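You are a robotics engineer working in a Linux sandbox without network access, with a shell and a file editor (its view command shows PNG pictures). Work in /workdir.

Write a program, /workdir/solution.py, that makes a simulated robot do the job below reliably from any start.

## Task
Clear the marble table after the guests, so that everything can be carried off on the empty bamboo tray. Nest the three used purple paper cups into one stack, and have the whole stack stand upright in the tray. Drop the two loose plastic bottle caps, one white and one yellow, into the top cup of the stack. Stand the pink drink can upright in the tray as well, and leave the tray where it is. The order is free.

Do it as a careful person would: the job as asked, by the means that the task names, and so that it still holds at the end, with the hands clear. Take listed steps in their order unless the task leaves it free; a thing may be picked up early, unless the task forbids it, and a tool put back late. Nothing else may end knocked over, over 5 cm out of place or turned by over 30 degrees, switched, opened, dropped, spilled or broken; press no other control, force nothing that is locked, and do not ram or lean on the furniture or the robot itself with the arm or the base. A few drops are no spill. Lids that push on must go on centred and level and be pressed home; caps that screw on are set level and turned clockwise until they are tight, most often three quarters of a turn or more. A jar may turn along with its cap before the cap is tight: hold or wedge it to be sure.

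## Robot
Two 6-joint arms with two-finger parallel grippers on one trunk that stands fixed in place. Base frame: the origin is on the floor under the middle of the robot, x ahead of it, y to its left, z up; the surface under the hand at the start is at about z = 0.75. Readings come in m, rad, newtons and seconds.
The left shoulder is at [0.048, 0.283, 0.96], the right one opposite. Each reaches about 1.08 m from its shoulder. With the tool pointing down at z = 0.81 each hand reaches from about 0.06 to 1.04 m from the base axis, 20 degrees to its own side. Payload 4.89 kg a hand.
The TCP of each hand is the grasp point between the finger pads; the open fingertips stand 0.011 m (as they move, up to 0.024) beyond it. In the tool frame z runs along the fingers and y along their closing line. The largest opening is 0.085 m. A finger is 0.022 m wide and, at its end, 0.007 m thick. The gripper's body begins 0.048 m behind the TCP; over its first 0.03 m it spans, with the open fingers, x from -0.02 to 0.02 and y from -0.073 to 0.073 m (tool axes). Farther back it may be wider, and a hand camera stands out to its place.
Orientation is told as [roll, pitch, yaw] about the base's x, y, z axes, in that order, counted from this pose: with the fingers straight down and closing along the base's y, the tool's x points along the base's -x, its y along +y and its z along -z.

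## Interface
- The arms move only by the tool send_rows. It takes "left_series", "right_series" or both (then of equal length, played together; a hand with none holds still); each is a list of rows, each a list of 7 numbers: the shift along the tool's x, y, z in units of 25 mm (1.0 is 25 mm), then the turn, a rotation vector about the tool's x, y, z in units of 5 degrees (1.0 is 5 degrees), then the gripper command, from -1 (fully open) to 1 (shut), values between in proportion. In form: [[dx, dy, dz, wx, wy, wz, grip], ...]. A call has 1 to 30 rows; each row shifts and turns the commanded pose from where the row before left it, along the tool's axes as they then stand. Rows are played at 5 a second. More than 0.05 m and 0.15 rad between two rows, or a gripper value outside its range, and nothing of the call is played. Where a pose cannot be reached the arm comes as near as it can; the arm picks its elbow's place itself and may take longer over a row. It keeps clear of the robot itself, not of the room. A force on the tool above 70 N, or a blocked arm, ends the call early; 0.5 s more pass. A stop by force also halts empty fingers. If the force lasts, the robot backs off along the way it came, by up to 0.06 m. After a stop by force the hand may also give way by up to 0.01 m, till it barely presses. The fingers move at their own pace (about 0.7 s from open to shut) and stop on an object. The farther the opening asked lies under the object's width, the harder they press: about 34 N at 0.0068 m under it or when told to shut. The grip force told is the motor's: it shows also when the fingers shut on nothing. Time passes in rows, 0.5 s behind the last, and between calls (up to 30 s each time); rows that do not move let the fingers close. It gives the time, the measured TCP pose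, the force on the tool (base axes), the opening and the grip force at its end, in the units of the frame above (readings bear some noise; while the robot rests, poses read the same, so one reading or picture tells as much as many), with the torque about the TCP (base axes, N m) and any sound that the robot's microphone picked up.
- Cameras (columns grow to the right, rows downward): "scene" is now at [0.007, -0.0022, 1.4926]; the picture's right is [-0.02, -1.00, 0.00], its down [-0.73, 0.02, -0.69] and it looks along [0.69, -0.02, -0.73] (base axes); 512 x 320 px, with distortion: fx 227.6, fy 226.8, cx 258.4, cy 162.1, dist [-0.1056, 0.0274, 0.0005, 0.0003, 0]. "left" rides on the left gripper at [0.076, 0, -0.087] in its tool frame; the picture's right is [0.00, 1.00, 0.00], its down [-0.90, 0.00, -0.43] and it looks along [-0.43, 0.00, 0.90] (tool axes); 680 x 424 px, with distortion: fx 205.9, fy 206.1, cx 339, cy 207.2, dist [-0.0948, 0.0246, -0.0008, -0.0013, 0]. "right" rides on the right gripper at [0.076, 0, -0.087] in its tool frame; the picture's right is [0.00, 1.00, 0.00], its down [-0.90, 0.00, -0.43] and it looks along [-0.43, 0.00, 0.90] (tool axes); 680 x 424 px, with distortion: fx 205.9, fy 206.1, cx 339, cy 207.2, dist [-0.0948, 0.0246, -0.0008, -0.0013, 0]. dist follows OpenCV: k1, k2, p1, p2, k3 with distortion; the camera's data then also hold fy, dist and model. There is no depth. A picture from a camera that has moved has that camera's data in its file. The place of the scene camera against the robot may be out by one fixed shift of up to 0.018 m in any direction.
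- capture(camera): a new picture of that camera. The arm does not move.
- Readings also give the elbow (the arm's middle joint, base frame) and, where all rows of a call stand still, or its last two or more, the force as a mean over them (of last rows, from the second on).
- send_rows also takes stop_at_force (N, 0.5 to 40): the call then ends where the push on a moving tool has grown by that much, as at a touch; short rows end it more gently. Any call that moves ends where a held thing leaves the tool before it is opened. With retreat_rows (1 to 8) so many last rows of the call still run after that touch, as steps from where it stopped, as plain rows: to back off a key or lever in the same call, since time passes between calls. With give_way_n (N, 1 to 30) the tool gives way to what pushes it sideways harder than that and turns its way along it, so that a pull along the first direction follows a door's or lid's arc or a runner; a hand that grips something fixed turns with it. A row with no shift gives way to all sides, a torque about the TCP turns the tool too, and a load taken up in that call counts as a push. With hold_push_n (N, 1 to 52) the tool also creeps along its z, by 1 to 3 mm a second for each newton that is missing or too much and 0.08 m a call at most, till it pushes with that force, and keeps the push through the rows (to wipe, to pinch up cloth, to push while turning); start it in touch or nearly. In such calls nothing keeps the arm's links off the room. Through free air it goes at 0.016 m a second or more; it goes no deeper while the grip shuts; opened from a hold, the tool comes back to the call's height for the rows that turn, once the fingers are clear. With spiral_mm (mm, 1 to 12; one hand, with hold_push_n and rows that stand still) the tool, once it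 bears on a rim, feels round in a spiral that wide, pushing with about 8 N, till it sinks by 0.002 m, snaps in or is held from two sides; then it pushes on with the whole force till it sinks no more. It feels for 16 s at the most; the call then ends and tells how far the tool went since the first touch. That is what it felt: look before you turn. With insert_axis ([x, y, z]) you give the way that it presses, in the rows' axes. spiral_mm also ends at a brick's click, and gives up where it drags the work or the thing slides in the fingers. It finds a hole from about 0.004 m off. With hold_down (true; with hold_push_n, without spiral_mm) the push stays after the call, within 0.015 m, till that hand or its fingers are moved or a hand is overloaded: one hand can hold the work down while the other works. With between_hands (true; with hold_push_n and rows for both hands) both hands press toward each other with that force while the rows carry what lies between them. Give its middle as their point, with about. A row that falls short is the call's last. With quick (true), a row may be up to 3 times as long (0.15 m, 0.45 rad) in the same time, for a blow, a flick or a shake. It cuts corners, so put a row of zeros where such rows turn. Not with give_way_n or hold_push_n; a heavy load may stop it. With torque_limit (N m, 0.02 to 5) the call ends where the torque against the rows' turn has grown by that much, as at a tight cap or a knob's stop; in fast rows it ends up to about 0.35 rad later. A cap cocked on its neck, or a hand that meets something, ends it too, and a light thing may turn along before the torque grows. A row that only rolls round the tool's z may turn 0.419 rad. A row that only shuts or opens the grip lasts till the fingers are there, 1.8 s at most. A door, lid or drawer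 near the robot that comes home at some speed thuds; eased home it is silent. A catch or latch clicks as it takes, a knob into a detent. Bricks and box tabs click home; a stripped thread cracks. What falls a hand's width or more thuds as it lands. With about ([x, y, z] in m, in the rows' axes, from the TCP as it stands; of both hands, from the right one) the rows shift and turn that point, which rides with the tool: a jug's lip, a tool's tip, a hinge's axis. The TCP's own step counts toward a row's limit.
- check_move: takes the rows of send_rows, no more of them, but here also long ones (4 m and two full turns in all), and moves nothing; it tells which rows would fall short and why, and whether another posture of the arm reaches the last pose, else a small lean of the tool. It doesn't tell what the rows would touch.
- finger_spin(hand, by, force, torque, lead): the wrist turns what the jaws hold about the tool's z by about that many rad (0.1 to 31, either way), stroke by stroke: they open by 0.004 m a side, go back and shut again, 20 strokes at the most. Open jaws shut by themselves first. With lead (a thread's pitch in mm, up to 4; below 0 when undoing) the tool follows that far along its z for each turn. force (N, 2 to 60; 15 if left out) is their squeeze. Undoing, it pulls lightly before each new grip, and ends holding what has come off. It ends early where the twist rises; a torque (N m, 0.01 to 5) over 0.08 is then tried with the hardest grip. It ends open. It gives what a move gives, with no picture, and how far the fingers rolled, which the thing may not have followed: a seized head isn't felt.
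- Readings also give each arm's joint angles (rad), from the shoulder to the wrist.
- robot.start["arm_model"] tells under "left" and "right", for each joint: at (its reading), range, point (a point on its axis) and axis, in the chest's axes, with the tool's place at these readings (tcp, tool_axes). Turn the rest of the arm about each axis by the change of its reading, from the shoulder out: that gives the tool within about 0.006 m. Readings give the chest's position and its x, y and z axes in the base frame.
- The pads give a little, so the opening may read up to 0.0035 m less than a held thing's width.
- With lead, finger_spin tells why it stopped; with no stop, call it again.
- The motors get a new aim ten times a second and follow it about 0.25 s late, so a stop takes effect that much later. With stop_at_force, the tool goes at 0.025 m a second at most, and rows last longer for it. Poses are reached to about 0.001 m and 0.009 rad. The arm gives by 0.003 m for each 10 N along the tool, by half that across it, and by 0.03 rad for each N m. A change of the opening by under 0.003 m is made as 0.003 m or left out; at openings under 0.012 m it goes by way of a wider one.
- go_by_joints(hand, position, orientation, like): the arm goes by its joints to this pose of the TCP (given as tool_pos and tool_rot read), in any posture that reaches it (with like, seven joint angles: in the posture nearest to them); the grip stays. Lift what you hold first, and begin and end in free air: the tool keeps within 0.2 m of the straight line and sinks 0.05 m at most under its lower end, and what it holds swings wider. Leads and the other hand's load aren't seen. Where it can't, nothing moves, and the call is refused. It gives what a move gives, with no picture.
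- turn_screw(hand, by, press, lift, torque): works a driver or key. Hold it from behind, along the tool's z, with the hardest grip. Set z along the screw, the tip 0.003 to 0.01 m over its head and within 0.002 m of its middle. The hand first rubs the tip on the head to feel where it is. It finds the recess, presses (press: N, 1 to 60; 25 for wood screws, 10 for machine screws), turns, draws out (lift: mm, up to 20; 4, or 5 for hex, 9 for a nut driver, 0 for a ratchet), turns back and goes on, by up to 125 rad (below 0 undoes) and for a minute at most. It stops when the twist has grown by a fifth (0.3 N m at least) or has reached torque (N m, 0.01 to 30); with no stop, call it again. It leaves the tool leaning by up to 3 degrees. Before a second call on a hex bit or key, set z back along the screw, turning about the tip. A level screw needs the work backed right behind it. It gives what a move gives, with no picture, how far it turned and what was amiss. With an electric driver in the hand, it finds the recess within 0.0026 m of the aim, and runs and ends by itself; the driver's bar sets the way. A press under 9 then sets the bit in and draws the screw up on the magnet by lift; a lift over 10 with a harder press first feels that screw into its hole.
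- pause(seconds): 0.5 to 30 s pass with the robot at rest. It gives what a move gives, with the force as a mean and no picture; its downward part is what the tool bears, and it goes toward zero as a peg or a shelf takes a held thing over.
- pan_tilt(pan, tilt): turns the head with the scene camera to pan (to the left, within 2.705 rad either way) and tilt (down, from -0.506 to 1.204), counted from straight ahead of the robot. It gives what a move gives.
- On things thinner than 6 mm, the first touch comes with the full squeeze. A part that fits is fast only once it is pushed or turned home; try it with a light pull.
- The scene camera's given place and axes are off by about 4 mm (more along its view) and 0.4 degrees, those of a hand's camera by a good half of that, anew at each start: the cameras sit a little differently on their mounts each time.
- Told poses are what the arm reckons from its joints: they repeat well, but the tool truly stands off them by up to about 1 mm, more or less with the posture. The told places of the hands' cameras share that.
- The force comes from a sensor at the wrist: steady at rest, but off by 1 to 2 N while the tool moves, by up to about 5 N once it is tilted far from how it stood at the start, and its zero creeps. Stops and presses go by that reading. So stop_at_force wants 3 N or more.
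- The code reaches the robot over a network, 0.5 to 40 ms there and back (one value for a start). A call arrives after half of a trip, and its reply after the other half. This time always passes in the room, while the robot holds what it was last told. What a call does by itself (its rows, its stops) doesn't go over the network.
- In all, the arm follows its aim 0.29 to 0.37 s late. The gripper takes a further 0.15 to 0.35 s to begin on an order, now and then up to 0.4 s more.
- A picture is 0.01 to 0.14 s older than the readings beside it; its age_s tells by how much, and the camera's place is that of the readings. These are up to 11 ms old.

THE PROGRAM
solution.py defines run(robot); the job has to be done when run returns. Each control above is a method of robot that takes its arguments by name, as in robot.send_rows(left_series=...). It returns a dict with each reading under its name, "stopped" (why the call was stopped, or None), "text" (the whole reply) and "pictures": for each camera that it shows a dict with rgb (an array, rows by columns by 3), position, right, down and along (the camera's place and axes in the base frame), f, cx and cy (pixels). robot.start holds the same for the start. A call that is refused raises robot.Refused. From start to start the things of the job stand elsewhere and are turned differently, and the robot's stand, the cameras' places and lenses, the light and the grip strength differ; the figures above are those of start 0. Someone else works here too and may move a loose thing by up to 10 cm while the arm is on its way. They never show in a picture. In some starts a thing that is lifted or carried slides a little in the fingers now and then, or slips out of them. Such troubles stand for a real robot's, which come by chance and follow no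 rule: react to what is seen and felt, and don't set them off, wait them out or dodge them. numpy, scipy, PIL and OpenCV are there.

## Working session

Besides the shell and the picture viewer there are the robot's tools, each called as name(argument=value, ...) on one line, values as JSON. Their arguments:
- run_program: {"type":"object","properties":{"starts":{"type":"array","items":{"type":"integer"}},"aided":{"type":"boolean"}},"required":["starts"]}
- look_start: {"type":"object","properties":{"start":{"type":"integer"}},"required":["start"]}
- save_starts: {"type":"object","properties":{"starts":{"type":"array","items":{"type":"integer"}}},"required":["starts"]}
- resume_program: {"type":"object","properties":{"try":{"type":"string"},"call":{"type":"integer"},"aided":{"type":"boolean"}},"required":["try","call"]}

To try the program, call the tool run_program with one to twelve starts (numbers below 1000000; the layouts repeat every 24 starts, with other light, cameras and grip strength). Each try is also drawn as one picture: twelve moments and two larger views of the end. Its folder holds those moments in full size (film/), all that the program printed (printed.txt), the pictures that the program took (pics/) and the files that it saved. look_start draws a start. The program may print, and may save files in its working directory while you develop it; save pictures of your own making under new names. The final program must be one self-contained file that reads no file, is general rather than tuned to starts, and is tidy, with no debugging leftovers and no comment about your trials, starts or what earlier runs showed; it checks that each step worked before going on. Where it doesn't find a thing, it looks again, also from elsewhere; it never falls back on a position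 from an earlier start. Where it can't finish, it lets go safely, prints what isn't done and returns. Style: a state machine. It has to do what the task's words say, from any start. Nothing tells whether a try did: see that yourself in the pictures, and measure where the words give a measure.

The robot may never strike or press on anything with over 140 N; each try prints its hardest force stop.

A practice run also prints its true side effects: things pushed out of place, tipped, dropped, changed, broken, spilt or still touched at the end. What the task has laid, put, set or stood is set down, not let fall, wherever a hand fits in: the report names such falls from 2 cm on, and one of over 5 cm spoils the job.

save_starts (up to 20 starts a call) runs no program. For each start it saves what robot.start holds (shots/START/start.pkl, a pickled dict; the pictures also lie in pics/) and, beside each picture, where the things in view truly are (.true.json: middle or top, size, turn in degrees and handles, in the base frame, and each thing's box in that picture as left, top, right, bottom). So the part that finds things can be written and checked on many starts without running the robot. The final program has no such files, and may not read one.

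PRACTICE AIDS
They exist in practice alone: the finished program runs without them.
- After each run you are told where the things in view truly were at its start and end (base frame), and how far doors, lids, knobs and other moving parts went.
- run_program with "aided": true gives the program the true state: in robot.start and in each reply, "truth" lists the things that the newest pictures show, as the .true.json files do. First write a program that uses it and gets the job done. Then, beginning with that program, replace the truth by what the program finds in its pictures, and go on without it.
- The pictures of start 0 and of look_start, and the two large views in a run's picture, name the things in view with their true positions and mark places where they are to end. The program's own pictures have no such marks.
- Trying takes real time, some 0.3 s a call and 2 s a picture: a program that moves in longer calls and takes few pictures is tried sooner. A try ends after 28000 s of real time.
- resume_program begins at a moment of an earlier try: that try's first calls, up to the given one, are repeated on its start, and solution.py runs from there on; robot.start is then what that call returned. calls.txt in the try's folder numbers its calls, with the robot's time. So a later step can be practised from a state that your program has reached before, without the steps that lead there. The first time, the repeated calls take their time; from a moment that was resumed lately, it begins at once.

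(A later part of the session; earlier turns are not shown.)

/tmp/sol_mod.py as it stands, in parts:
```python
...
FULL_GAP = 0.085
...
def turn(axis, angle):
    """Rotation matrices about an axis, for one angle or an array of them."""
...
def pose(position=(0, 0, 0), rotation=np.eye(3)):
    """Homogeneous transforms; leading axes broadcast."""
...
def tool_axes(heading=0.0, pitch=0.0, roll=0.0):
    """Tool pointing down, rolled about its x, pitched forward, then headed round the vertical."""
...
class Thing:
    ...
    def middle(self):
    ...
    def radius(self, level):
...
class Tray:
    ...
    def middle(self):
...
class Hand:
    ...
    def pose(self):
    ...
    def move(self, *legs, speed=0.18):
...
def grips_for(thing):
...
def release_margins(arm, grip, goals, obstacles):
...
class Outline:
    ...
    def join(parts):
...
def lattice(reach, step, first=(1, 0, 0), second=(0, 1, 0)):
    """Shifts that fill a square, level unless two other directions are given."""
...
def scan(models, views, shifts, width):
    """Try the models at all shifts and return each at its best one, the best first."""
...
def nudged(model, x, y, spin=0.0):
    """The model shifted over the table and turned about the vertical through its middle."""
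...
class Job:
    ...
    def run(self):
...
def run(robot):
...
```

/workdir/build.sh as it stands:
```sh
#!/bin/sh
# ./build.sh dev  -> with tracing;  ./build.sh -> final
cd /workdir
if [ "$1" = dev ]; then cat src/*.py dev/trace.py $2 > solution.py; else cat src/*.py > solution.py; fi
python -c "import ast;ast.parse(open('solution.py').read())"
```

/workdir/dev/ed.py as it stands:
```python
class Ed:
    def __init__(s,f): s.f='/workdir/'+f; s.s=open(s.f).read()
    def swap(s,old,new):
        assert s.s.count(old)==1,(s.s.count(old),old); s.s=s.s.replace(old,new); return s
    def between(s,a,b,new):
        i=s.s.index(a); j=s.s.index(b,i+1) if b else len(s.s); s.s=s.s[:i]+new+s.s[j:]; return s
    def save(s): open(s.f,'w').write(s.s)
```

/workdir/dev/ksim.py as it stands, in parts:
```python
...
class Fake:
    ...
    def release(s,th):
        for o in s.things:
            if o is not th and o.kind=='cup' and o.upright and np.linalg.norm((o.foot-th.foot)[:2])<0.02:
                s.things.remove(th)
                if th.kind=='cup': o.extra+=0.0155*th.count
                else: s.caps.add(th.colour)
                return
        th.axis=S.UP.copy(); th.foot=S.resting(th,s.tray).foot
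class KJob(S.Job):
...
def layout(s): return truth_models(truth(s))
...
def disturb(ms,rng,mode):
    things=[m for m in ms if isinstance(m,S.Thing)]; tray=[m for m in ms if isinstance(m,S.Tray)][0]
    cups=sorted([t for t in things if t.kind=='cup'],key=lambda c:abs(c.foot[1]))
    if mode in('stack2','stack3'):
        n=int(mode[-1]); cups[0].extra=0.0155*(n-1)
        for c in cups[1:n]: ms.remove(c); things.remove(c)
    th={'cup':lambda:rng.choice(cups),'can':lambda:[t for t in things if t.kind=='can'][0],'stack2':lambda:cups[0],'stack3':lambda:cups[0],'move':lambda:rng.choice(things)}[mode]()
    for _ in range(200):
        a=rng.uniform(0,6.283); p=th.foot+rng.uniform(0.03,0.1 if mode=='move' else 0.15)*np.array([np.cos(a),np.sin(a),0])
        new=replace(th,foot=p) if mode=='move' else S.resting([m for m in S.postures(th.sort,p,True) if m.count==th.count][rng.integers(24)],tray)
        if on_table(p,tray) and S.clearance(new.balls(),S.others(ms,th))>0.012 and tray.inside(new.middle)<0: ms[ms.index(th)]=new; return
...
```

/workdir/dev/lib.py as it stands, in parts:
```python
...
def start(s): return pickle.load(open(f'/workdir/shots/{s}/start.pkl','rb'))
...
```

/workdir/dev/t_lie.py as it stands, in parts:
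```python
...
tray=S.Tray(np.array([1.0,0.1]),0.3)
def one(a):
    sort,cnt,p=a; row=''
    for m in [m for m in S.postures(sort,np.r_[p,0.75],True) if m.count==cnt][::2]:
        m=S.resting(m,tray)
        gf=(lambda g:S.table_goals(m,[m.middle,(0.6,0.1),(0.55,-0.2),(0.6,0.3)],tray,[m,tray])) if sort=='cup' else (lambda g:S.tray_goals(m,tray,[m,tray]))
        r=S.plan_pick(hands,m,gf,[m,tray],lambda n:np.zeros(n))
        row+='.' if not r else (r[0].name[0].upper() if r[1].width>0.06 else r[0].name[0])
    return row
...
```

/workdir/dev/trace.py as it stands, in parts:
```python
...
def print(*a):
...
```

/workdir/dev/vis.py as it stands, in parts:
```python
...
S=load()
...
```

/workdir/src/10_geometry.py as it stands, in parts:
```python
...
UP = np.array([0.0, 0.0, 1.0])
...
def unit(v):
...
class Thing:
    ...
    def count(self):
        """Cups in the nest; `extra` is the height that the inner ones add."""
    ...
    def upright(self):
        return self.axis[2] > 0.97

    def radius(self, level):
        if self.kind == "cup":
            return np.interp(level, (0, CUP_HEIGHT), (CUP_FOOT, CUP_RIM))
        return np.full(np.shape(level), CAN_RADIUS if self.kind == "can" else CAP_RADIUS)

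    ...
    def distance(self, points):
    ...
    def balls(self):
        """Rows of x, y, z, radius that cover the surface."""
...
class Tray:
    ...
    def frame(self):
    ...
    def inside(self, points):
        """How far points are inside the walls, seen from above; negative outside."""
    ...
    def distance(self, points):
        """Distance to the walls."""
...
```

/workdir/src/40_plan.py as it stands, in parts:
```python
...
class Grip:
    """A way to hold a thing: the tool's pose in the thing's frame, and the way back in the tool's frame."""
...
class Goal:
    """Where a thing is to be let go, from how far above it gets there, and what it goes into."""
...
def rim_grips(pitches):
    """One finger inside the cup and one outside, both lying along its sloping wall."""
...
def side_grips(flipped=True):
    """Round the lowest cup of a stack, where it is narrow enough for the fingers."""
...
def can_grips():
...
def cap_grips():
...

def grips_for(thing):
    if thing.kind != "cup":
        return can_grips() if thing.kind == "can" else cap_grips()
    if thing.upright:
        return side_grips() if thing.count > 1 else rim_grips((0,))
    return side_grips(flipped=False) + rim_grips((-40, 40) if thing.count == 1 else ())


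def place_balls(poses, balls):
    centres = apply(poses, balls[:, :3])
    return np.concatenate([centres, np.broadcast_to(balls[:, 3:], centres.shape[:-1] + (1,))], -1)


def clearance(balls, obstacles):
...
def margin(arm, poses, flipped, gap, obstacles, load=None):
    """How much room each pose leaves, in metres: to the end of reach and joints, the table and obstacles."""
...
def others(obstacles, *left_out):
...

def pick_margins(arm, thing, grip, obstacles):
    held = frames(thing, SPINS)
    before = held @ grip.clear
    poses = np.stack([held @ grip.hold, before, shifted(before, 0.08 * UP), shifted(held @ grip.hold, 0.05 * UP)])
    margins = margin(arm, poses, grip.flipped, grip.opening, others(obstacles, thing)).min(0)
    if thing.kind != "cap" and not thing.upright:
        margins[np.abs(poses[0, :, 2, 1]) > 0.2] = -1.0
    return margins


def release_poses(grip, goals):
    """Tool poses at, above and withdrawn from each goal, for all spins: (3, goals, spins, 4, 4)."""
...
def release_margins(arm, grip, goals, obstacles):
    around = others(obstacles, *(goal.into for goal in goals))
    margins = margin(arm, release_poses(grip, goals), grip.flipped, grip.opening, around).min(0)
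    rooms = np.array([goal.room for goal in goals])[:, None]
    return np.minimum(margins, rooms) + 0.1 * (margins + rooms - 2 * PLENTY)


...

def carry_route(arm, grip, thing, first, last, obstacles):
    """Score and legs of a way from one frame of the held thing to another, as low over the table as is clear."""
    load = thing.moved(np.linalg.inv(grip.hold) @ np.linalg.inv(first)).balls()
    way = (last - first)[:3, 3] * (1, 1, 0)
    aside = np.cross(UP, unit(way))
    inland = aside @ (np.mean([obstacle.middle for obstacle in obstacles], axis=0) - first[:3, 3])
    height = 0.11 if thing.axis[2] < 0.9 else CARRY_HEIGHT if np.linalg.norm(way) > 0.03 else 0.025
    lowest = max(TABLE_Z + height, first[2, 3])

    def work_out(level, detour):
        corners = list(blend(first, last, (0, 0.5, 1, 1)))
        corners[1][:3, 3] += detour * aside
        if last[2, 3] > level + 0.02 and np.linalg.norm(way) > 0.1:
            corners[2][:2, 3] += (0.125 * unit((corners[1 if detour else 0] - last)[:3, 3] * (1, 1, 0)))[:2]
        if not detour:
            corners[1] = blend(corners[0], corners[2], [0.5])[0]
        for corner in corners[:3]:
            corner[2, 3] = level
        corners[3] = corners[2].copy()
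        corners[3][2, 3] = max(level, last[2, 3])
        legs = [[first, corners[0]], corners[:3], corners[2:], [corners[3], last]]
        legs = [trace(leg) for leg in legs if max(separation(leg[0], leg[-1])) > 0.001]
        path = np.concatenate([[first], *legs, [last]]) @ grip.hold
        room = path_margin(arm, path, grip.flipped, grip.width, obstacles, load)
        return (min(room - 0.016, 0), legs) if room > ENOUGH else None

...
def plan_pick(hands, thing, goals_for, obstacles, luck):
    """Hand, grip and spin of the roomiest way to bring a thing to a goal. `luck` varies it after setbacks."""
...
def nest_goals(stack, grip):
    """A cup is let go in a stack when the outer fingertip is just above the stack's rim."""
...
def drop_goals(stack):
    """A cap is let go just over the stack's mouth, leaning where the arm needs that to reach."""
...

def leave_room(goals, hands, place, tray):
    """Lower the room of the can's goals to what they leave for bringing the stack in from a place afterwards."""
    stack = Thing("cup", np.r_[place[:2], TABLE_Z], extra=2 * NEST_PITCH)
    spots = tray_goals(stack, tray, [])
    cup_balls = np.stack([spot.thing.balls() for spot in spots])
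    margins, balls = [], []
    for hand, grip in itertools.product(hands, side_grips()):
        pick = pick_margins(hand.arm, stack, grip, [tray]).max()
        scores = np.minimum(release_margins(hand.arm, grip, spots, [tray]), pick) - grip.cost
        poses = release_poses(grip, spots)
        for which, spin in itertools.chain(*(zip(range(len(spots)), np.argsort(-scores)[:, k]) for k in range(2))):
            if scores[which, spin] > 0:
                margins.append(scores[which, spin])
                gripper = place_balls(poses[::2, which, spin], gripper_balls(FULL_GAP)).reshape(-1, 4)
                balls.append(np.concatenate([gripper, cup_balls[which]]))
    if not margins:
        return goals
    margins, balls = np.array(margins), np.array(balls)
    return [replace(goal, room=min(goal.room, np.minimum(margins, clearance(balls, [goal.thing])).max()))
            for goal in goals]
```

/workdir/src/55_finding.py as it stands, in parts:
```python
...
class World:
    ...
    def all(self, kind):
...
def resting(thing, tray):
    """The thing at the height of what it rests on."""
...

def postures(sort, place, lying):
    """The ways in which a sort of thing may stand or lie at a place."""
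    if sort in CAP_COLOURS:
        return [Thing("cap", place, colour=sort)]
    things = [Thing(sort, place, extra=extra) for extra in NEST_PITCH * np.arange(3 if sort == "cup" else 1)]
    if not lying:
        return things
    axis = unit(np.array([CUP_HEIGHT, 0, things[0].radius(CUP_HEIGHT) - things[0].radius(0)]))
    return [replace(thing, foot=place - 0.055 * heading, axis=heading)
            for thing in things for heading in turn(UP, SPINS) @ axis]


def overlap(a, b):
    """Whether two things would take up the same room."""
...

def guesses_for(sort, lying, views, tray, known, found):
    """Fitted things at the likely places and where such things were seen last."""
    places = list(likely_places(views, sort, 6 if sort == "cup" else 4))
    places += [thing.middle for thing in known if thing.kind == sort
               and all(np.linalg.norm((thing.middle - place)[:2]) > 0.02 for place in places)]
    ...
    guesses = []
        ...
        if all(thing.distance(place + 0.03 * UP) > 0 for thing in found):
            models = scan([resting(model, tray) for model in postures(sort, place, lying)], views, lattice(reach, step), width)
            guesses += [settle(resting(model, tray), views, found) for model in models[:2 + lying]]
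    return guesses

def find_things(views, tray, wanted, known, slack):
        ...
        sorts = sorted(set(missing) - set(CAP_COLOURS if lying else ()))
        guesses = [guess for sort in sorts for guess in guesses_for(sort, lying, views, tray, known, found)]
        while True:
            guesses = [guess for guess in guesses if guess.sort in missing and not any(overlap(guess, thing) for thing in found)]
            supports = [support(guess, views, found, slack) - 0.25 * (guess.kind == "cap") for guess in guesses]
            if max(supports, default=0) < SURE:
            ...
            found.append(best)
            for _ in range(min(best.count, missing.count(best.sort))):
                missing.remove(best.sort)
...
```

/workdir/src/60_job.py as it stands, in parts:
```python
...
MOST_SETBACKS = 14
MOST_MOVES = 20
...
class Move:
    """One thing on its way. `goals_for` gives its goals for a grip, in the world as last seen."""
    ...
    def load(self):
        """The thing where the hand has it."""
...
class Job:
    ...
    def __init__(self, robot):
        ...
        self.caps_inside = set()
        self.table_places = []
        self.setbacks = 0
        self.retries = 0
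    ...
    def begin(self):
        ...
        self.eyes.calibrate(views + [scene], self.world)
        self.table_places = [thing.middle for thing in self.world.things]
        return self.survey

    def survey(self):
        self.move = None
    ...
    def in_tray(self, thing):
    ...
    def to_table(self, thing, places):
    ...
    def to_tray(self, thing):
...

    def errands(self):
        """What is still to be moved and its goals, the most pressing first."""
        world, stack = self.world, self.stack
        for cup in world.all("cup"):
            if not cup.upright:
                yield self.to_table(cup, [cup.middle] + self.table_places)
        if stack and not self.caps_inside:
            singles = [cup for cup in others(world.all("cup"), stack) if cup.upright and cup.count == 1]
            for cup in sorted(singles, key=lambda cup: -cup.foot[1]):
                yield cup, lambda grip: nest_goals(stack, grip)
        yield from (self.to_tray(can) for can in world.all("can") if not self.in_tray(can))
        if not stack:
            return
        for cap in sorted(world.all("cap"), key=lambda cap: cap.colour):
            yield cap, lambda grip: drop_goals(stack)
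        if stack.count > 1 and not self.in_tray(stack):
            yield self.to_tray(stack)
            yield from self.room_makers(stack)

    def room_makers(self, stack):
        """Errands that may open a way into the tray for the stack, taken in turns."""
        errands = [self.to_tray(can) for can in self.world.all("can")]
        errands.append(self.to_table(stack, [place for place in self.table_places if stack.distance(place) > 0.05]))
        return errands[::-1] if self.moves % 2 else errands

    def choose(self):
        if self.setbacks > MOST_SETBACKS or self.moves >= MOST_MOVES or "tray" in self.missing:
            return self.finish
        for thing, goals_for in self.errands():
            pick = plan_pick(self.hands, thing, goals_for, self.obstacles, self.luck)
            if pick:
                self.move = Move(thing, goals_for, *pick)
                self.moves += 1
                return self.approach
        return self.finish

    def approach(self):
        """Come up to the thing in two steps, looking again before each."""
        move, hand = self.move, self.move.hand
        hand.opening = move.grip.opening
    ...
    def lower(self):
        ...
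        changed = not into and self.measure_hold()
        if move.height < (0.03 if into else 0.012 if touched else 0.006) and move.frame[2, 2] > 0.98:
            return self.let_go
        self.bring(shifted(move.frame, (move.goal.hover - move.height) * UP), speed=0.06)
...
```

```bash
cd /workdir && python - <<'EOF'
import sys; sys.path.insert(0,'dev')
from ed import Ed
e=Ed('src/10_geometry.py')
e.swap('''        return self.axis[2] > 0.97
''','''        return self.axis[2] > 0.97

    @property
    def lying(self):
        return self.kind != "cap" and self.axis[2] < 0.9
''')
e.save()
e=Ed('src/40_plan.py')
e.swap('''def pick_margins(''','''def level_jaws(thing, poses):
    """Which tool poses do not put a finger under a thing that lies."""
    return np.abs(poses[..., 2, 1]) < (0.2 if thing.lying else 2.0)


def pick_margins(''')
e.swap('''    if thing.kind != "cap" and not thing.upright:
        margins[np.abs(poses[0, :, 2, 1]) > 0.2] = -1.0
    return margins
''','''    return np.where(level_jaws(thing, poses[0]), margins, -1.0)
''')
e.swap('''    margins = margin(arm, release_poses(grip, goals), grip.flipped, grip.opening, around).min(0)
''','''    poses = release_poses(grip, goals)
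    margins = margin(arm, poses, grip.flipped, grip.opening, around).min(0)
    margins = np.where(level_jaws(goals[0].thing, poses[0]), margins, -1.0)
''')
e.swap('''def carry_route(''','''def way_out(thing, obstacles):
    """The level shift that draws a thing away from the taller things which it touches or nearly does."""
    close = [other for other in obstacles
             if isinstance(other, Thing) and other.kind != "cap" and clearance(thing.balls(), [other]) < 0.015]
    points = thing.balls()[:, :3]
    ways = [unit((points[np.argmin(other.distance(points))] - other.middle) * (1, 1, 0)) for other in close]
    return 0.03 * unit(sum(ways, np.zeros(3)))


def carry_route(''')
e.swap('''    height = 0.11 if thing.axis[2] < 0.9 else''','''    clear_off = way_out(thing, obstacles)
    height = 0.11 if thing.lying else''')
e.swap('''        corners[1][:3, 3] += detour * aside
''','''        corners[0][:3, 3] += clear_off
        corners[1][:3, 3] += detour * aside
''')
e.swap('''def leave_room(''','''def lying_goals(thing, places, tray, obstacles):
    """Roomy places to lay a thing down with its top toward the robot or to a side, as it is easy to stand up."""
    goals = []
    for place, heading in itertools.product(places, np.radians((180, 100, -100))):
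        spin = heading - np.arctan2(thing.axis[1], thing.axis[0])
        there = resting(nudged(thing, *(place - thing.middle)[:2], spin), tray)
        goals.append(Goal(there, 0.025, clearance(there.balls() + (0, 0, 0, 0.025), others(obstacles, thing))))
    return [goal for goal in goals if goal.room > 0.006]


def leave_room(''')
e.save()
e=Ed('src/55_finding.py')
e.swap('''            guesses = [guess for guess in guesses if guess.sort in missing and not any(overlap(guess, thing) for thing in found)]
''','''            guesses = [guess for guess in guesses if guess.count <= missing.count(guess.sort)
                       and not any(overlap(guess, thing) for thing in found)]
''')
e.swap('''            for _ in range(min(best.count, missing.count(best.sort))):''','''            for _ in range(best.count):''')
e.swap('''def postures(sort, place, lying):
    """The ways in which a sort of thing may stand or lie at a place."""''','''def postures(sort, place, lying, most):
    """The ways in which one thing of a sort, or a nest of up to `most`, may stand or lie at a place."""''')
e.swap('''np.arange(3 if sort == "cup" else 1)]''','''np.arange(most)]''')
e.swap('''def guesses_for(sort, lying, views, tray, known, found):''','''def guesses_for(sort, most, lying, views, tray, known, found):''')
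e.swap('''            models = scan([resting(model, tray) for model in postures(sort, place, lying)], views, lattice(reach, step), width)
''','''            models = [resting(model, tray) for model in postures(sort, place, lying, most)]
            models = scan(models, views, lattice(reach, step), width)
''')
e.swap('''        guesses = [guess for sort in sorts for guess in guesses_for(sort, lying, views, tray, known, found)]
''','''        guesses = [guess for sort in sorts
                   for guess in guesses_for(sort, missing.count(sort), lying, views, tray, known, found)]
''')
e.save()
e=Ed('src/60_job.py')
e.swap('''        self.table_places = [thing.middle for thing in self.world.things]
''','''        places = [thing.middle for thing in self.world.things]
        self.inland = [(place + centre) / 2 for place in places]
        self.table_places = self.inland + places
''')
e.swap('''        self.table_places = []
''','''        self.inland, self.table_places = [], []
''')
e.between('''    def errands(self):''','''    def approach(self):''','''    def errands(self):
        """What is still to be moved and its goals, the most pressing first. The caps wait for the last cup."""
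        world, stack = self.world, self.stack
        loose = sorted(others(world.all("cup"), stack), key=lambda cup: -cup.foot[1])
        errands = [self.to_table(cup, [cup.middle] + self.table_places) for cup in loose if not cup.upright]
        errands += [(cup, lambda grip: nest_goals(stack, grip)) for cup in loose
                    if cup.upright and cup.count == 1 and not self.caps_inside]
        errands += [self.to_tray(can) for can in world.all("can") if not self.in_tray(can)]
        if stack and not loose:
            errands += [(cap, lambda grip: drop_goals(stack)) for cap in sorted(world.all("cap"), key=lambda cap: cap.colour)]
            errands += [self.to_tray(stack)] * (stack.count > 1 and not self.in_tray(stack))
        return errands

    def room_makers(self, thing):
        """Errands that may open a way for a thing that has none: to shift it, or else what is near it or its goal."""
        places = [place for place in self.table_places if np.linalg.norm((place - thing.middle)[:2]) > 0.12]
        errands = [self.to_table(thing, places)]
        if thing.lying:
            errands.append((thing, lambda grip: lying_goals(thing, self.inland, self.world.tray, self.obstacles)))
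        for other in others(self.world.things, thing):
            if thing is self.stack and self.in_tray(other):
                errands.insert(self.moves % 2, self.to_tray(other))
            elif other.upright and thing.distance(other.middle) < 0.13:
                errands.append(self.to_table(other, places))
        return errands

    def choose(self):
        if self.setbacks > MOST_SETBACKS or self.moves >= MOST_MOVES or "tray" in self.missing:
            return self.finish
        errands = self.errands()
        for thing, goals_for in errands + [errand for thing, _ in errands for errand in self.room_makers(thing)]:
            pick = plan_pick(self.hands, thing, goals_for, self.obstacles, self.luck)
            if pick:
                self.move = Move(thing, goals_for, *pick)
                self.moves += 1
                return self.approach
        return self.finish

''')
e.swap('''        if move.height < (0.03 if into else 0.012 if touched else 0.006) and move.frame[2, 2] > 0.98:
''','''        near = move.height < (0.03 if into else 0.012 if touched else 0.006)
        if near and move.load.axis @ move.goal.thing.axis > 0.98:
''')
e.save()
e=Ed('dev/ksim.py')
e.swap("S.postures(th.sort,p,True)","S.postures(th.sort,p,True,th.count)")
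e.swap("        th.axis=S.UP.copy(); th.foot","        th.axis=th.axis if th.lying else S.UP.copy(); th.foot")
e.swap("""    cups=sorted([t for t in things if t.kind=='cup'],key=lambda c:abs(c.foot[1]))
""","""    cups=sorted([t for t in things if t.kind=='cup'],key=lambda c:c.foot[1]); cups=[cups[1],cups[2],cups[0]]
    if mode=='near':
        th=cups[1]
        if rng.random()<0.5: cups[0].extra=0.0155; ms.remove(cups[1]); th=cups[2]
        for _ in range(2000):
            a=rng.uniform(0,6.283); p=cups[0].foot+rng.uniform(0.05,0.17)*np.array([np.cos(a),np.sin(a),0])
            new=S.resting(S.postures('cup',p,True,1)[rng.integers(24)],tray)
            if S.clearance(new.balls(),S.others(ms,th))>-0.001 and S.clearance(new.balls(),[cups[0]])<0.012 and tray.inside(new.middle)<0: ms[ms.index(th)]=new; return
""")
e.save()
EOF
sed -i 's/S.postures(sort,np.r_\[p,0.75\],True)/S.postures(sort,np.r_[p,0.75],True,cnt)/' dev/t_lie.py
./build.sh dev; cd dev; time V=1 python ksim.py near 2 | cut -c1-420
```

```text
(2, 'near', 0) ['Not done: the cups are not in one stack; the white cap is not in the top cup; the yellow cap is not in the top cup; a cup does not stand in the tray; a cup does not stand in the tray'] {}  tight -0.003 arms 0.24 [('cup', 1, [0.43, -0.27], [0.9, 0.5, 0.1]), ('cup', 2, [0.52, -0.2], ''), ('tray', [0.96, 0.04], -22), ('white', 1, [0.39, -0.35], ''), ('yellow', 1, [0.41, 0.09], ''), ('can', 1, [0.36, 0.3
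(8, 'near', 1) ['Not done: the cups are not in one stack; the white cap is not in the top cup; the yellow cap is not in the top cup; a cup does not stand in the tray; a cup does not stand in the tray'] {}  tight 0.013 arms 0.36 [('cup', 1, [0.75, -0.02], [1.0, -0.3, 0.1]), ('cup', 2, [0.77, 0.06], ''), ('tray', [1.05, 0.12], -149), ('white', 1, [0.55, -0.25], ''), ('yellow', 1, [0.57, 0.19], ''), ('can', 1, [0.56, 0.
(11, 'near', 1) ['Not done: the cups are not in one stack; the white cap is not in the top cup; the yellow cap is not in the top cup; a cup does not stand in the tray; a cup does not stand in the tray'] {}  tight 0.005 arms 0.33 [('cup', 1, [0.73, -0.03], [0.3, -1.0, 0.1]), ('cup', 2, [0.76, -0.14], ''), ('tray', [1.01, 0.26], 159), ('white', 1, [0.68, -0.3], ''), ('yellow', 1, [0.7, 0.14], ''), ('can', 1, [0.78, 0.3
(15, 'near', 1) ['Not done: the cups are not in one stack; the white cap is not in the top cup; the yellow cap is not in the top cup; a cup does not stand in the tray; a cup does not stand in the tray'] {}  tight 0.028 arms 0.29 [('cup', 1, [0.71, -0.21], [0.5, 0.9, 0.1]), ('cup', 2, [0.78, -0.11], ''), ('tray', [1.04, 0.12], -120), ('white', 1, [0.59, -0.35], ''), ('yellow', 1, [0.61, 0.09], ''), ('can', 1, [0.75, 0
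(21, 'near', 1) ['Done.'] {}  tight 0.002 arms 0.19 
48 done 44 cpu 5.4
real	2m13.434s
user	4m7.158s
sys	0m11.668s
```

```bash
cd /workdir/dev && cat > kwhy.py <<'EOF'
from ksim import *
for s,mode,seed in eval(sys.argv[1]):
    ms=layout(s); disturb(ms,np.random.default_rng([s,seed]),mode)
    r=Fake(start(s),ms); S.print=lambda *a:None; J=r.job=KJob(r); J.run()
    print('==',s,mode,seed,'moves',J.moves,[(t.sort,t.count,t.middle[:2].round(2).tolist()) for t in J.world.things if t.kind=='cup'])
    E=J.errands()
    for th,gf in E+[e for t,_ in E for e in J.room_makers(t)]:
        row=[]
        for g in S.grips_for(th):
            goals=gf(g)
            row.append('/'.join('%.0f,%.0f'%(1000*S.pick_margins(h.arm,th,g,J.obstacles).max(),1000*S.release_margins(h.arm,g,goals,S.others(J.obstacles,th)).max() if goals else -999) for h in J.hands))
        print('  ',th.sort,th.count,'lying' if th.lying else '',len(goals),row)
EOF
python kwhy.py "[(2,'near',0),(8,'near',1),(11,'near',1),(15,'near',1)]"
```

```text
== 2 near 0 moves 2 [('cup', 1, [0.43, -0.27]), ('cup', 2, [0.52, -0.2])]
   cup 1 lying 6 ['-17,14/-17,21', '-18,13/-18,21', '-42,25/-42,25', '-52,25/-52,25', '-52,25/-52,25', '-42,25/-42,25']
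   cup 1 lying 1 ['-17,14/-17,-11', '-18,13/-18,-13', '-42,14/-42,14', '-52,14/-52,14', '-52,14/-52,14', '-42,14/-42,14']
   cup 1 lying 3 ['-17,-3/-17,-3', '-18,-2/-18,-2', '-42,19/-42,19', '-52,22/-52,25', '-52,25/-52,25', '-42,25/-42,25']
   cup 2  2 ['-9,14/-29,14', '-9,13/-33,13']
== 8 near 1 moves 1 [('cup', 1, [0.75, -0.02]), ('cup', 2, [0.77, 0.06])]
   cup 1 lying 4 ['-39,22/-39,25', '-42,21/-42,25', '-462,25/-200,25', '-400,25/-361,25', '-400,25/-361,25', '-462,25/-200,25']
   cup 1 lying 4 ['-39,23/-39,30', '-42,23/-42,27', '-462,30/-200,30', '-400,30/-361,30', '-400,30/-361,30', '-462,30/-200,30']
   cup 1 lying 4 ['-39,30/-39,30', '-42,30/-42,30', '-462,30/-200,30', '-400,30/-361,30', '-400,30/-361,30', '-462,30/-200,30']
   cup 2  4 ['3,30/-11,30', '3,27/-12,27']
== 11 near 1 moves 20 [('cup', 1, [0.73, -0.03]), ('cup', 2, [0.76, -0.14])]
   cup 1 lying 6 ['-19,12/-19,-24', '-19,9/-19,-32', '-224,28/-44,28', '-376,28/-45,28', '-376,28/-45,28', '-224,28/-44,28']
   cup 1 lying 2 ['-19,12/-19,-32', '-19,9/-19,-39', '-224,14/-44,14', '-376,14/-45,14', '-376,14/-45,14', '-224,14/-44,14']
   cup 1 lying 2 ['-19,17/-19,17', '-19,17/-19,17', '-224,30/-44,30', '-376,30/-45,17', '-376,30/-45,30', '-224,14/-44,30']
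   cup 2  2 ['-29,14/-9,13', '-27,13/-8,13']
   yellow 1  3 ['28,28/-12,19', '29,29/29,29']
== 15 near 1 moves 2 [('cup', 1, [0.71, -0.21]), ('cup', 2, [0.78, -0.11])]
   cup 1 lying 7 ['-22,11/-9,25', '-35,9/-9,25', '-85,30/-130,30', '-42,30/-42,30', '-42,30/-42,30', '-85,30/-130,30']
   cup 1 lying 3 ['-22,11/-9,20', '-35,10/-9,20', '-85,27/-130,27', '-42,27/-42,27', '-42,27/-42,27', '-85,27/-130,27']
   cup 1 lying 4 ['-22,30/-9,30', '-35,30/-9,30', '-85,30/-130,30', '-42,30/-42,30', '-42,30/-42,30', '-85,30/-130,30']
   cup 2  4 ['1,26/-19,20', '-1,25/-24,20']
```

```bash
cd /workdir && python - <<'EOF'
import sys; sys.path.insert(0,'dev')
from ed import Ed
e=Ed('src/40_plan.py')
e.between('''def grips_for(thing):''','''def place_balls''','''def foot_grips(thing):
    """Round the foot of a thing that lies, leaning away from its top, to draw it out of a tight place."""
    return [Grip(pose((0, 0, 0.024), tool_axes(0, pitch) @ turn(UP, roll)), -0.075 * UP, FULL_GAP,
                 2 * thing.radius(0.024) - 0.0005, cost=0.01)
            for pitch, roll in itertools.product(np.radians((97, 125)), (0, np.pi))]


def grips_for(thing):
    if thing.kind == "cap":
        return cap_grips()
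    if thing.kind == "can":
        return can_grips() + (foot_grips(thing) if thing.lying else [])
    if thing.lying:
        return side_grips(flipped=False) + foot_grips(thing) + rim_grips((-40, 40) if thing.count == 1 else ())
    return side_grips() if thing.count > 1 else rim_grips((0,))


''')
e.save()
e=Ed('src/60_job.py')
e.swap('''        places = [place for place in self.table_places if np.linalg.norm((place - thing.middle)[:2]) > 0.12]
''','''        def near(place):
            return np.linalg.norm((place - thing.middle)[:2]) < 0.16

        places = [place for place in self.table_places if not near(place)]
''')
e.swap('''            elif other.upright and thing.distance(other.middle) < 0.13:''','''            elif other.upright and near(other.middle):''')
e.save()
EOF
./build.sh dev; cd dev; time V=1 python ksim.py near 4 | cut -c1-60,190-380
```

```text
(2, 'near', 0) ['Done.'] {}  tight -0.002 arms 0.09 
(21, 'near', 1) ['Done.'] {}  tight 0.002 arms 0.19 
(16, 'near', 2) ['Done.'] {}  tight 0.000 arms 0.27 
(1, 'near', 3) ['Done.'] {'cup': np.float64(0.148)}  tight 0
(3, 'near', 3) ['Done.'] {}  tight -0.008 arms 0.21 
96 done 96 cpu 5.7
real	4m36.380s
user	8m43.000s
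sys	0m23.139s
```

resume_program(try="016_start44", call=71, aided=true)

```text
start 44: the program ran to its end; ended at 417 s after 239 calls; force stops 0; side effects: none; picture: runs/017_start44/film.png
truly, at the start (base frame, m): used paper cup middle [0.763, 0.112, 0.827], turned 135.0 degrees; used paper cup middle [0.673, -0.353, 0.827], turned 110.0 degrees; cup far top [0.763, 0.112, 0.759], turned 135.0 degrees; used paper cup middle [0.659, -0.051, 0.827], turned -178.0 degrees; bamboo tray top [1.028, 0.231, 0.756], turned -35.0 degrees; lid middle [0.549, -0.3, 0.757], turned -90.0 degrees; cup right top [0.673, -0.353, 0.759], turned 110.0 degrees; lid middle [0.569, 0.14, 0.757], turned -90.0 degrees; drink can middle [0.64, 0.482, 0.807], turned 59.0 degrees
truly, at the end (base frame, m): used paper cup middle [0.987, 0.293, 0.852], turned 137.0 degrees; cup near top [0.987, 0.293, 0.765], turned -179.0 degrees; used paper cup middle [0.987, 0.293, 0.868], turned 141.0 degrees; cup far top [0.987, 0.293, 0.783], turned 137.0 degrees; used paper cup middle [0.987, 0.293, 0.833], turned -179.0 degrees; bamboo tray top [1.028, 0.231, 0.756], turned -35.0 degrees; cup right top [0.987, 0.293, 0.799], turned 141.0 degrees; drink can middle [1.016, 0.2, 0.813], turned 13.0 degrees
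['Setback: the left arm stopped: stopped in row 3 (left hand): the held thing left the tool; the commanded pose is now the measured one', 'Done.']
```

resume_program(try="016_start59", call=41, aided=true)

```text
start 59: the program ran to its end; ended at 388 s after 248 calls; force stops 0; side effects: none; picture: runs/018_start59/film.png
truly, at the start (base frame, m): used paper cup middle [0.736, 0.03, 0.827], turned 114.0 degrees; cup near top [0.761, -0.139, 0.759], turned -114.0 degrees; used paper cup middle [0.803, -0.334, 0.827], turned 31.0 degrees; cup far top [0.736, 0.03, 0.759], turned 114.0 degrees; used paper cup middle [0.761, -0.139, 0.827], turned -114.0 degrees; bamboo tray top [1.014, 0.259, 0.756], turned 159.0 degrees; lid middle [0.675, -0.3, 0.757], turned -90.0 degrees; cup right top [0.803, -0.334, 0.759], turned 31.0 degrees; lid middle [0.695, 0.14, 0.757], turned -90.0 degrees; drink can middle [0.775, 0.332, 0.807], turned 99.0 degrees
truly, at the end (base frame, m): used paper cup middle [0.938, 0.297, 0.86], turned -73.0 degrees; cup near top [0.938, 0.297, 0.765], turned -109.0 degrees; used paper cup middle [0.938, 0.297, 0.847], turned 71.0 degrees; cup far top [0.938, 0.297, 0.792], turned -73.0 degrees; used paper cup middle [0.938, 0.297, 0.833], turned -109.0 degrees; cup right top [0.938, 0.297, 0.778], turned 71.0 degrees; drink can middle [1.0, 0.231, 0.813], turned 84.0 degrees
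['Done.']
```

```bash
cd /workdir; for r in 017_start44 018_start59; do echo == $r; grep -E "choose|grip|lower|CHANGED|held 2|Setback|goal \(" runs/$r/out.txt | cut -c1-140 | head -26; done
```

```text
== 017_start44
 146.8 #21 choose (0.2s) ('cup', [0.596, -0.085, 0.788], 84) right spin 180 flipped False cost 0.021
    grip 28 right asked 0.0000 gap 0.0075 force 41.7
      held 2 True 0.77 ('cup', [0.591, -0.084, 0.812], 86)
 162.4 #31 lay_route (0.1s) goal ('cup', [0.569, -0.124, 0.828], 0) room 0.021 legs 4
      held 2 True 0.78 ('cup', [0.581, -0.111, 0.863], 84)
 165.2 #34 check_hold (1.1s) ('cup', [0.581, -0.111, 0.863], 84) gap 0.0082 bite 0.029 err[-1.0, 2.0, 1.0]/84 CHANGED
 165.2 #34 lay_route (0.1s) goal ('cup', [0.569, -0.124, 0.828], 0) room 0.021 legs 4
 172.4 #43 check_goal (0.3s) ('tray', [1.025, 0.229], 145) -> carry
 174.8 #48 check_goal (0.2s) ('tray', [1.025, 0.229], 145) -> lower
 178.5 #50 lower (0.2s) ('cup', [0.57, -0.123, 0.826], 0) gap 0.0075 bite 0.029 err[-0.0, 2.0, -3.0]/3
    grip 51 right asked 0.0340 gap 0.0343 force 0.1
 189.3 #57 choose (0.0s) ('cup', [0.573, -0.123, 0.828], 0) right spin 14 flipped False cost 0.000
    grip 64 right asked 0.0000 gap 0.0051 force 38.5
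 201.8 #66 lay_route (0.0s) goal ('cup', [0.658, -0.052, 0.876], 0) room 0.030 legs 4
 207.8 #75 check_goal (0.2s) ('cupx2', [0.658, -0.052, 0.828], 0) -> carry
 210.5 #80 check_goal (0.2s) ('cupx2', [0.658, -0.052, 0.828], 0) -> lower
 218.8 #82 lower (0.0s) ('cup', [0.658, -0.052, 0.876], 0) gap 0.0051 bite 0.027 err[-1.0, -1.0, 30.0]/0
    grip 83 right asked 0.0340 gap 0.0340 force 0.0
 227.0 #89 choose (1.5s) ('can', [0.64, 0.48, 0.808], 0) left spin 29 flipped False cost 0.000
    grip 96 left asked 0.0535 gap 0.0653 force 42.1
 242.2 #98 lay_route (0.7s) goal ('can', [1.017, 0.198, 0.814], 0) room 0.017 legs 4
Setback: the left arm stopped: stopped in row 3 (left hand): the held thing left the tool; the commanded pose is now the measured one
    grip 100 left asked 0.0850 gap 0.0853 force 0.0
 253.7 #106 choose (1.4s) ('can', [0.641, 0.482, 0.808], 0) left spin 29 flipped False cost 0.000
    grip 113 left asked 0.0535 gap 0.0653 force 41.9
 270.4 #115 lay_route (0.7s) goal ('can', [1.017, 0.199, 0.814], 0) room 0.017 legs 4
== 018_start59
 104.3 #19 choose (0.1s) ('cup', [0.805, -0.335, 0.828], 0) right spin 0 flipped False cost 0.000
    grip 26 right asked 0.0000 gap 0.0052 force 35.5
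 117.9 #28 lay_route (0.0s) goal ('cup', [0.765, -0.138, 0.857], 0) room 0.030 legs 4
 124.0 #37 check_goal (0.5s) ('cup', [0.765, -0.138, 0.828], 0) -> carry
 126.9 #42 check_goal (0.4s) ('cup', [0.765, -0.138, 0.828], 0) -> lower
 135.4 #44 lower (0.0s) ('cup', [0.765, -0.138, 0.857], 0) gap 0.0052 bite 0.027 err[1.0, 1.0, 30.0]/0
    grip 45 right asked 0.0340 gap 0.0340 force 0.1
 144.0 #51 choose (0.1s) ('cup', [0.819, 0.053, 0.788], 84) left spin 0 flipped False cost 0.000
    grip 58 left asked 0.0592 gap 0.0608 force 4.8
      held 2 True 0.60 ('cup', [0.816, 0.051, 0.805], 84)
 162.2 #61 lay_route (0.0s) goal ('cup', [0.719, 0.052, 0.828], 0) room 0.024 legs 5
 172.9 #72 check_goal (0.3s) ('tray', [1.011, 0.259], 159) -> carry
 175.3 #77 check_goal (0.3s) ('tray', [1.011, 0.259], 159) -> lower
      held 2 True 0.71 ('cup', [0.72, 0.053, 0.828], 2)
 178.8 #80 lower (1.2s) ('cup', [0.719, 0.052, 0.825], 0) gap 0.0604 bite 0.110 err[-3.0, -4.0, -3.0]/1
    grip 81 left asked 0.0850 gap 0.0852 force 0.1
 191.3 #87 choose (0.0s) ('cup', [0.722, 0.057, 0.828], 0) right spin 14 flipped False cost 0.000
    grip 94 right asked 0.0000 gap 0.0052 force 35.7
 204.7 #96 lay_route (0.0s) goal ('cup', [0.765, -0.138, 0.873], 0) room 0.030 legs 4
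 211.1 #105 check_goal (0.3s) ('cupx2', [0.765, -0.138, 0.828], 0) -> carry
 213.8 #110 check_goal (0.3s) ('cupx2', [0.765, -0.138, 0.828], 0) -> lower
 222.1 #112 lower (0.0s) ('cup', [0.765, -0.138, 0.873], 0) gap 0.0052 bite 0.027 err[1.0, 1.0, 32.0]/0
    grip 113 right asked 0.0340 gap 0.0340 force 0.0
 230.4 #119 choose (1.7s) ('can', [0.775, 0.332, 0.808], 0) left spin 0 flipped False cost 0.000
    grip 126 left asked 0.0535 gap 0.0652 force 38.2
 245.3 #128 lay_route (0.7s) goal ('can', [1.001, 0.231, 0.813], 0) room 0.017 legs 3
```

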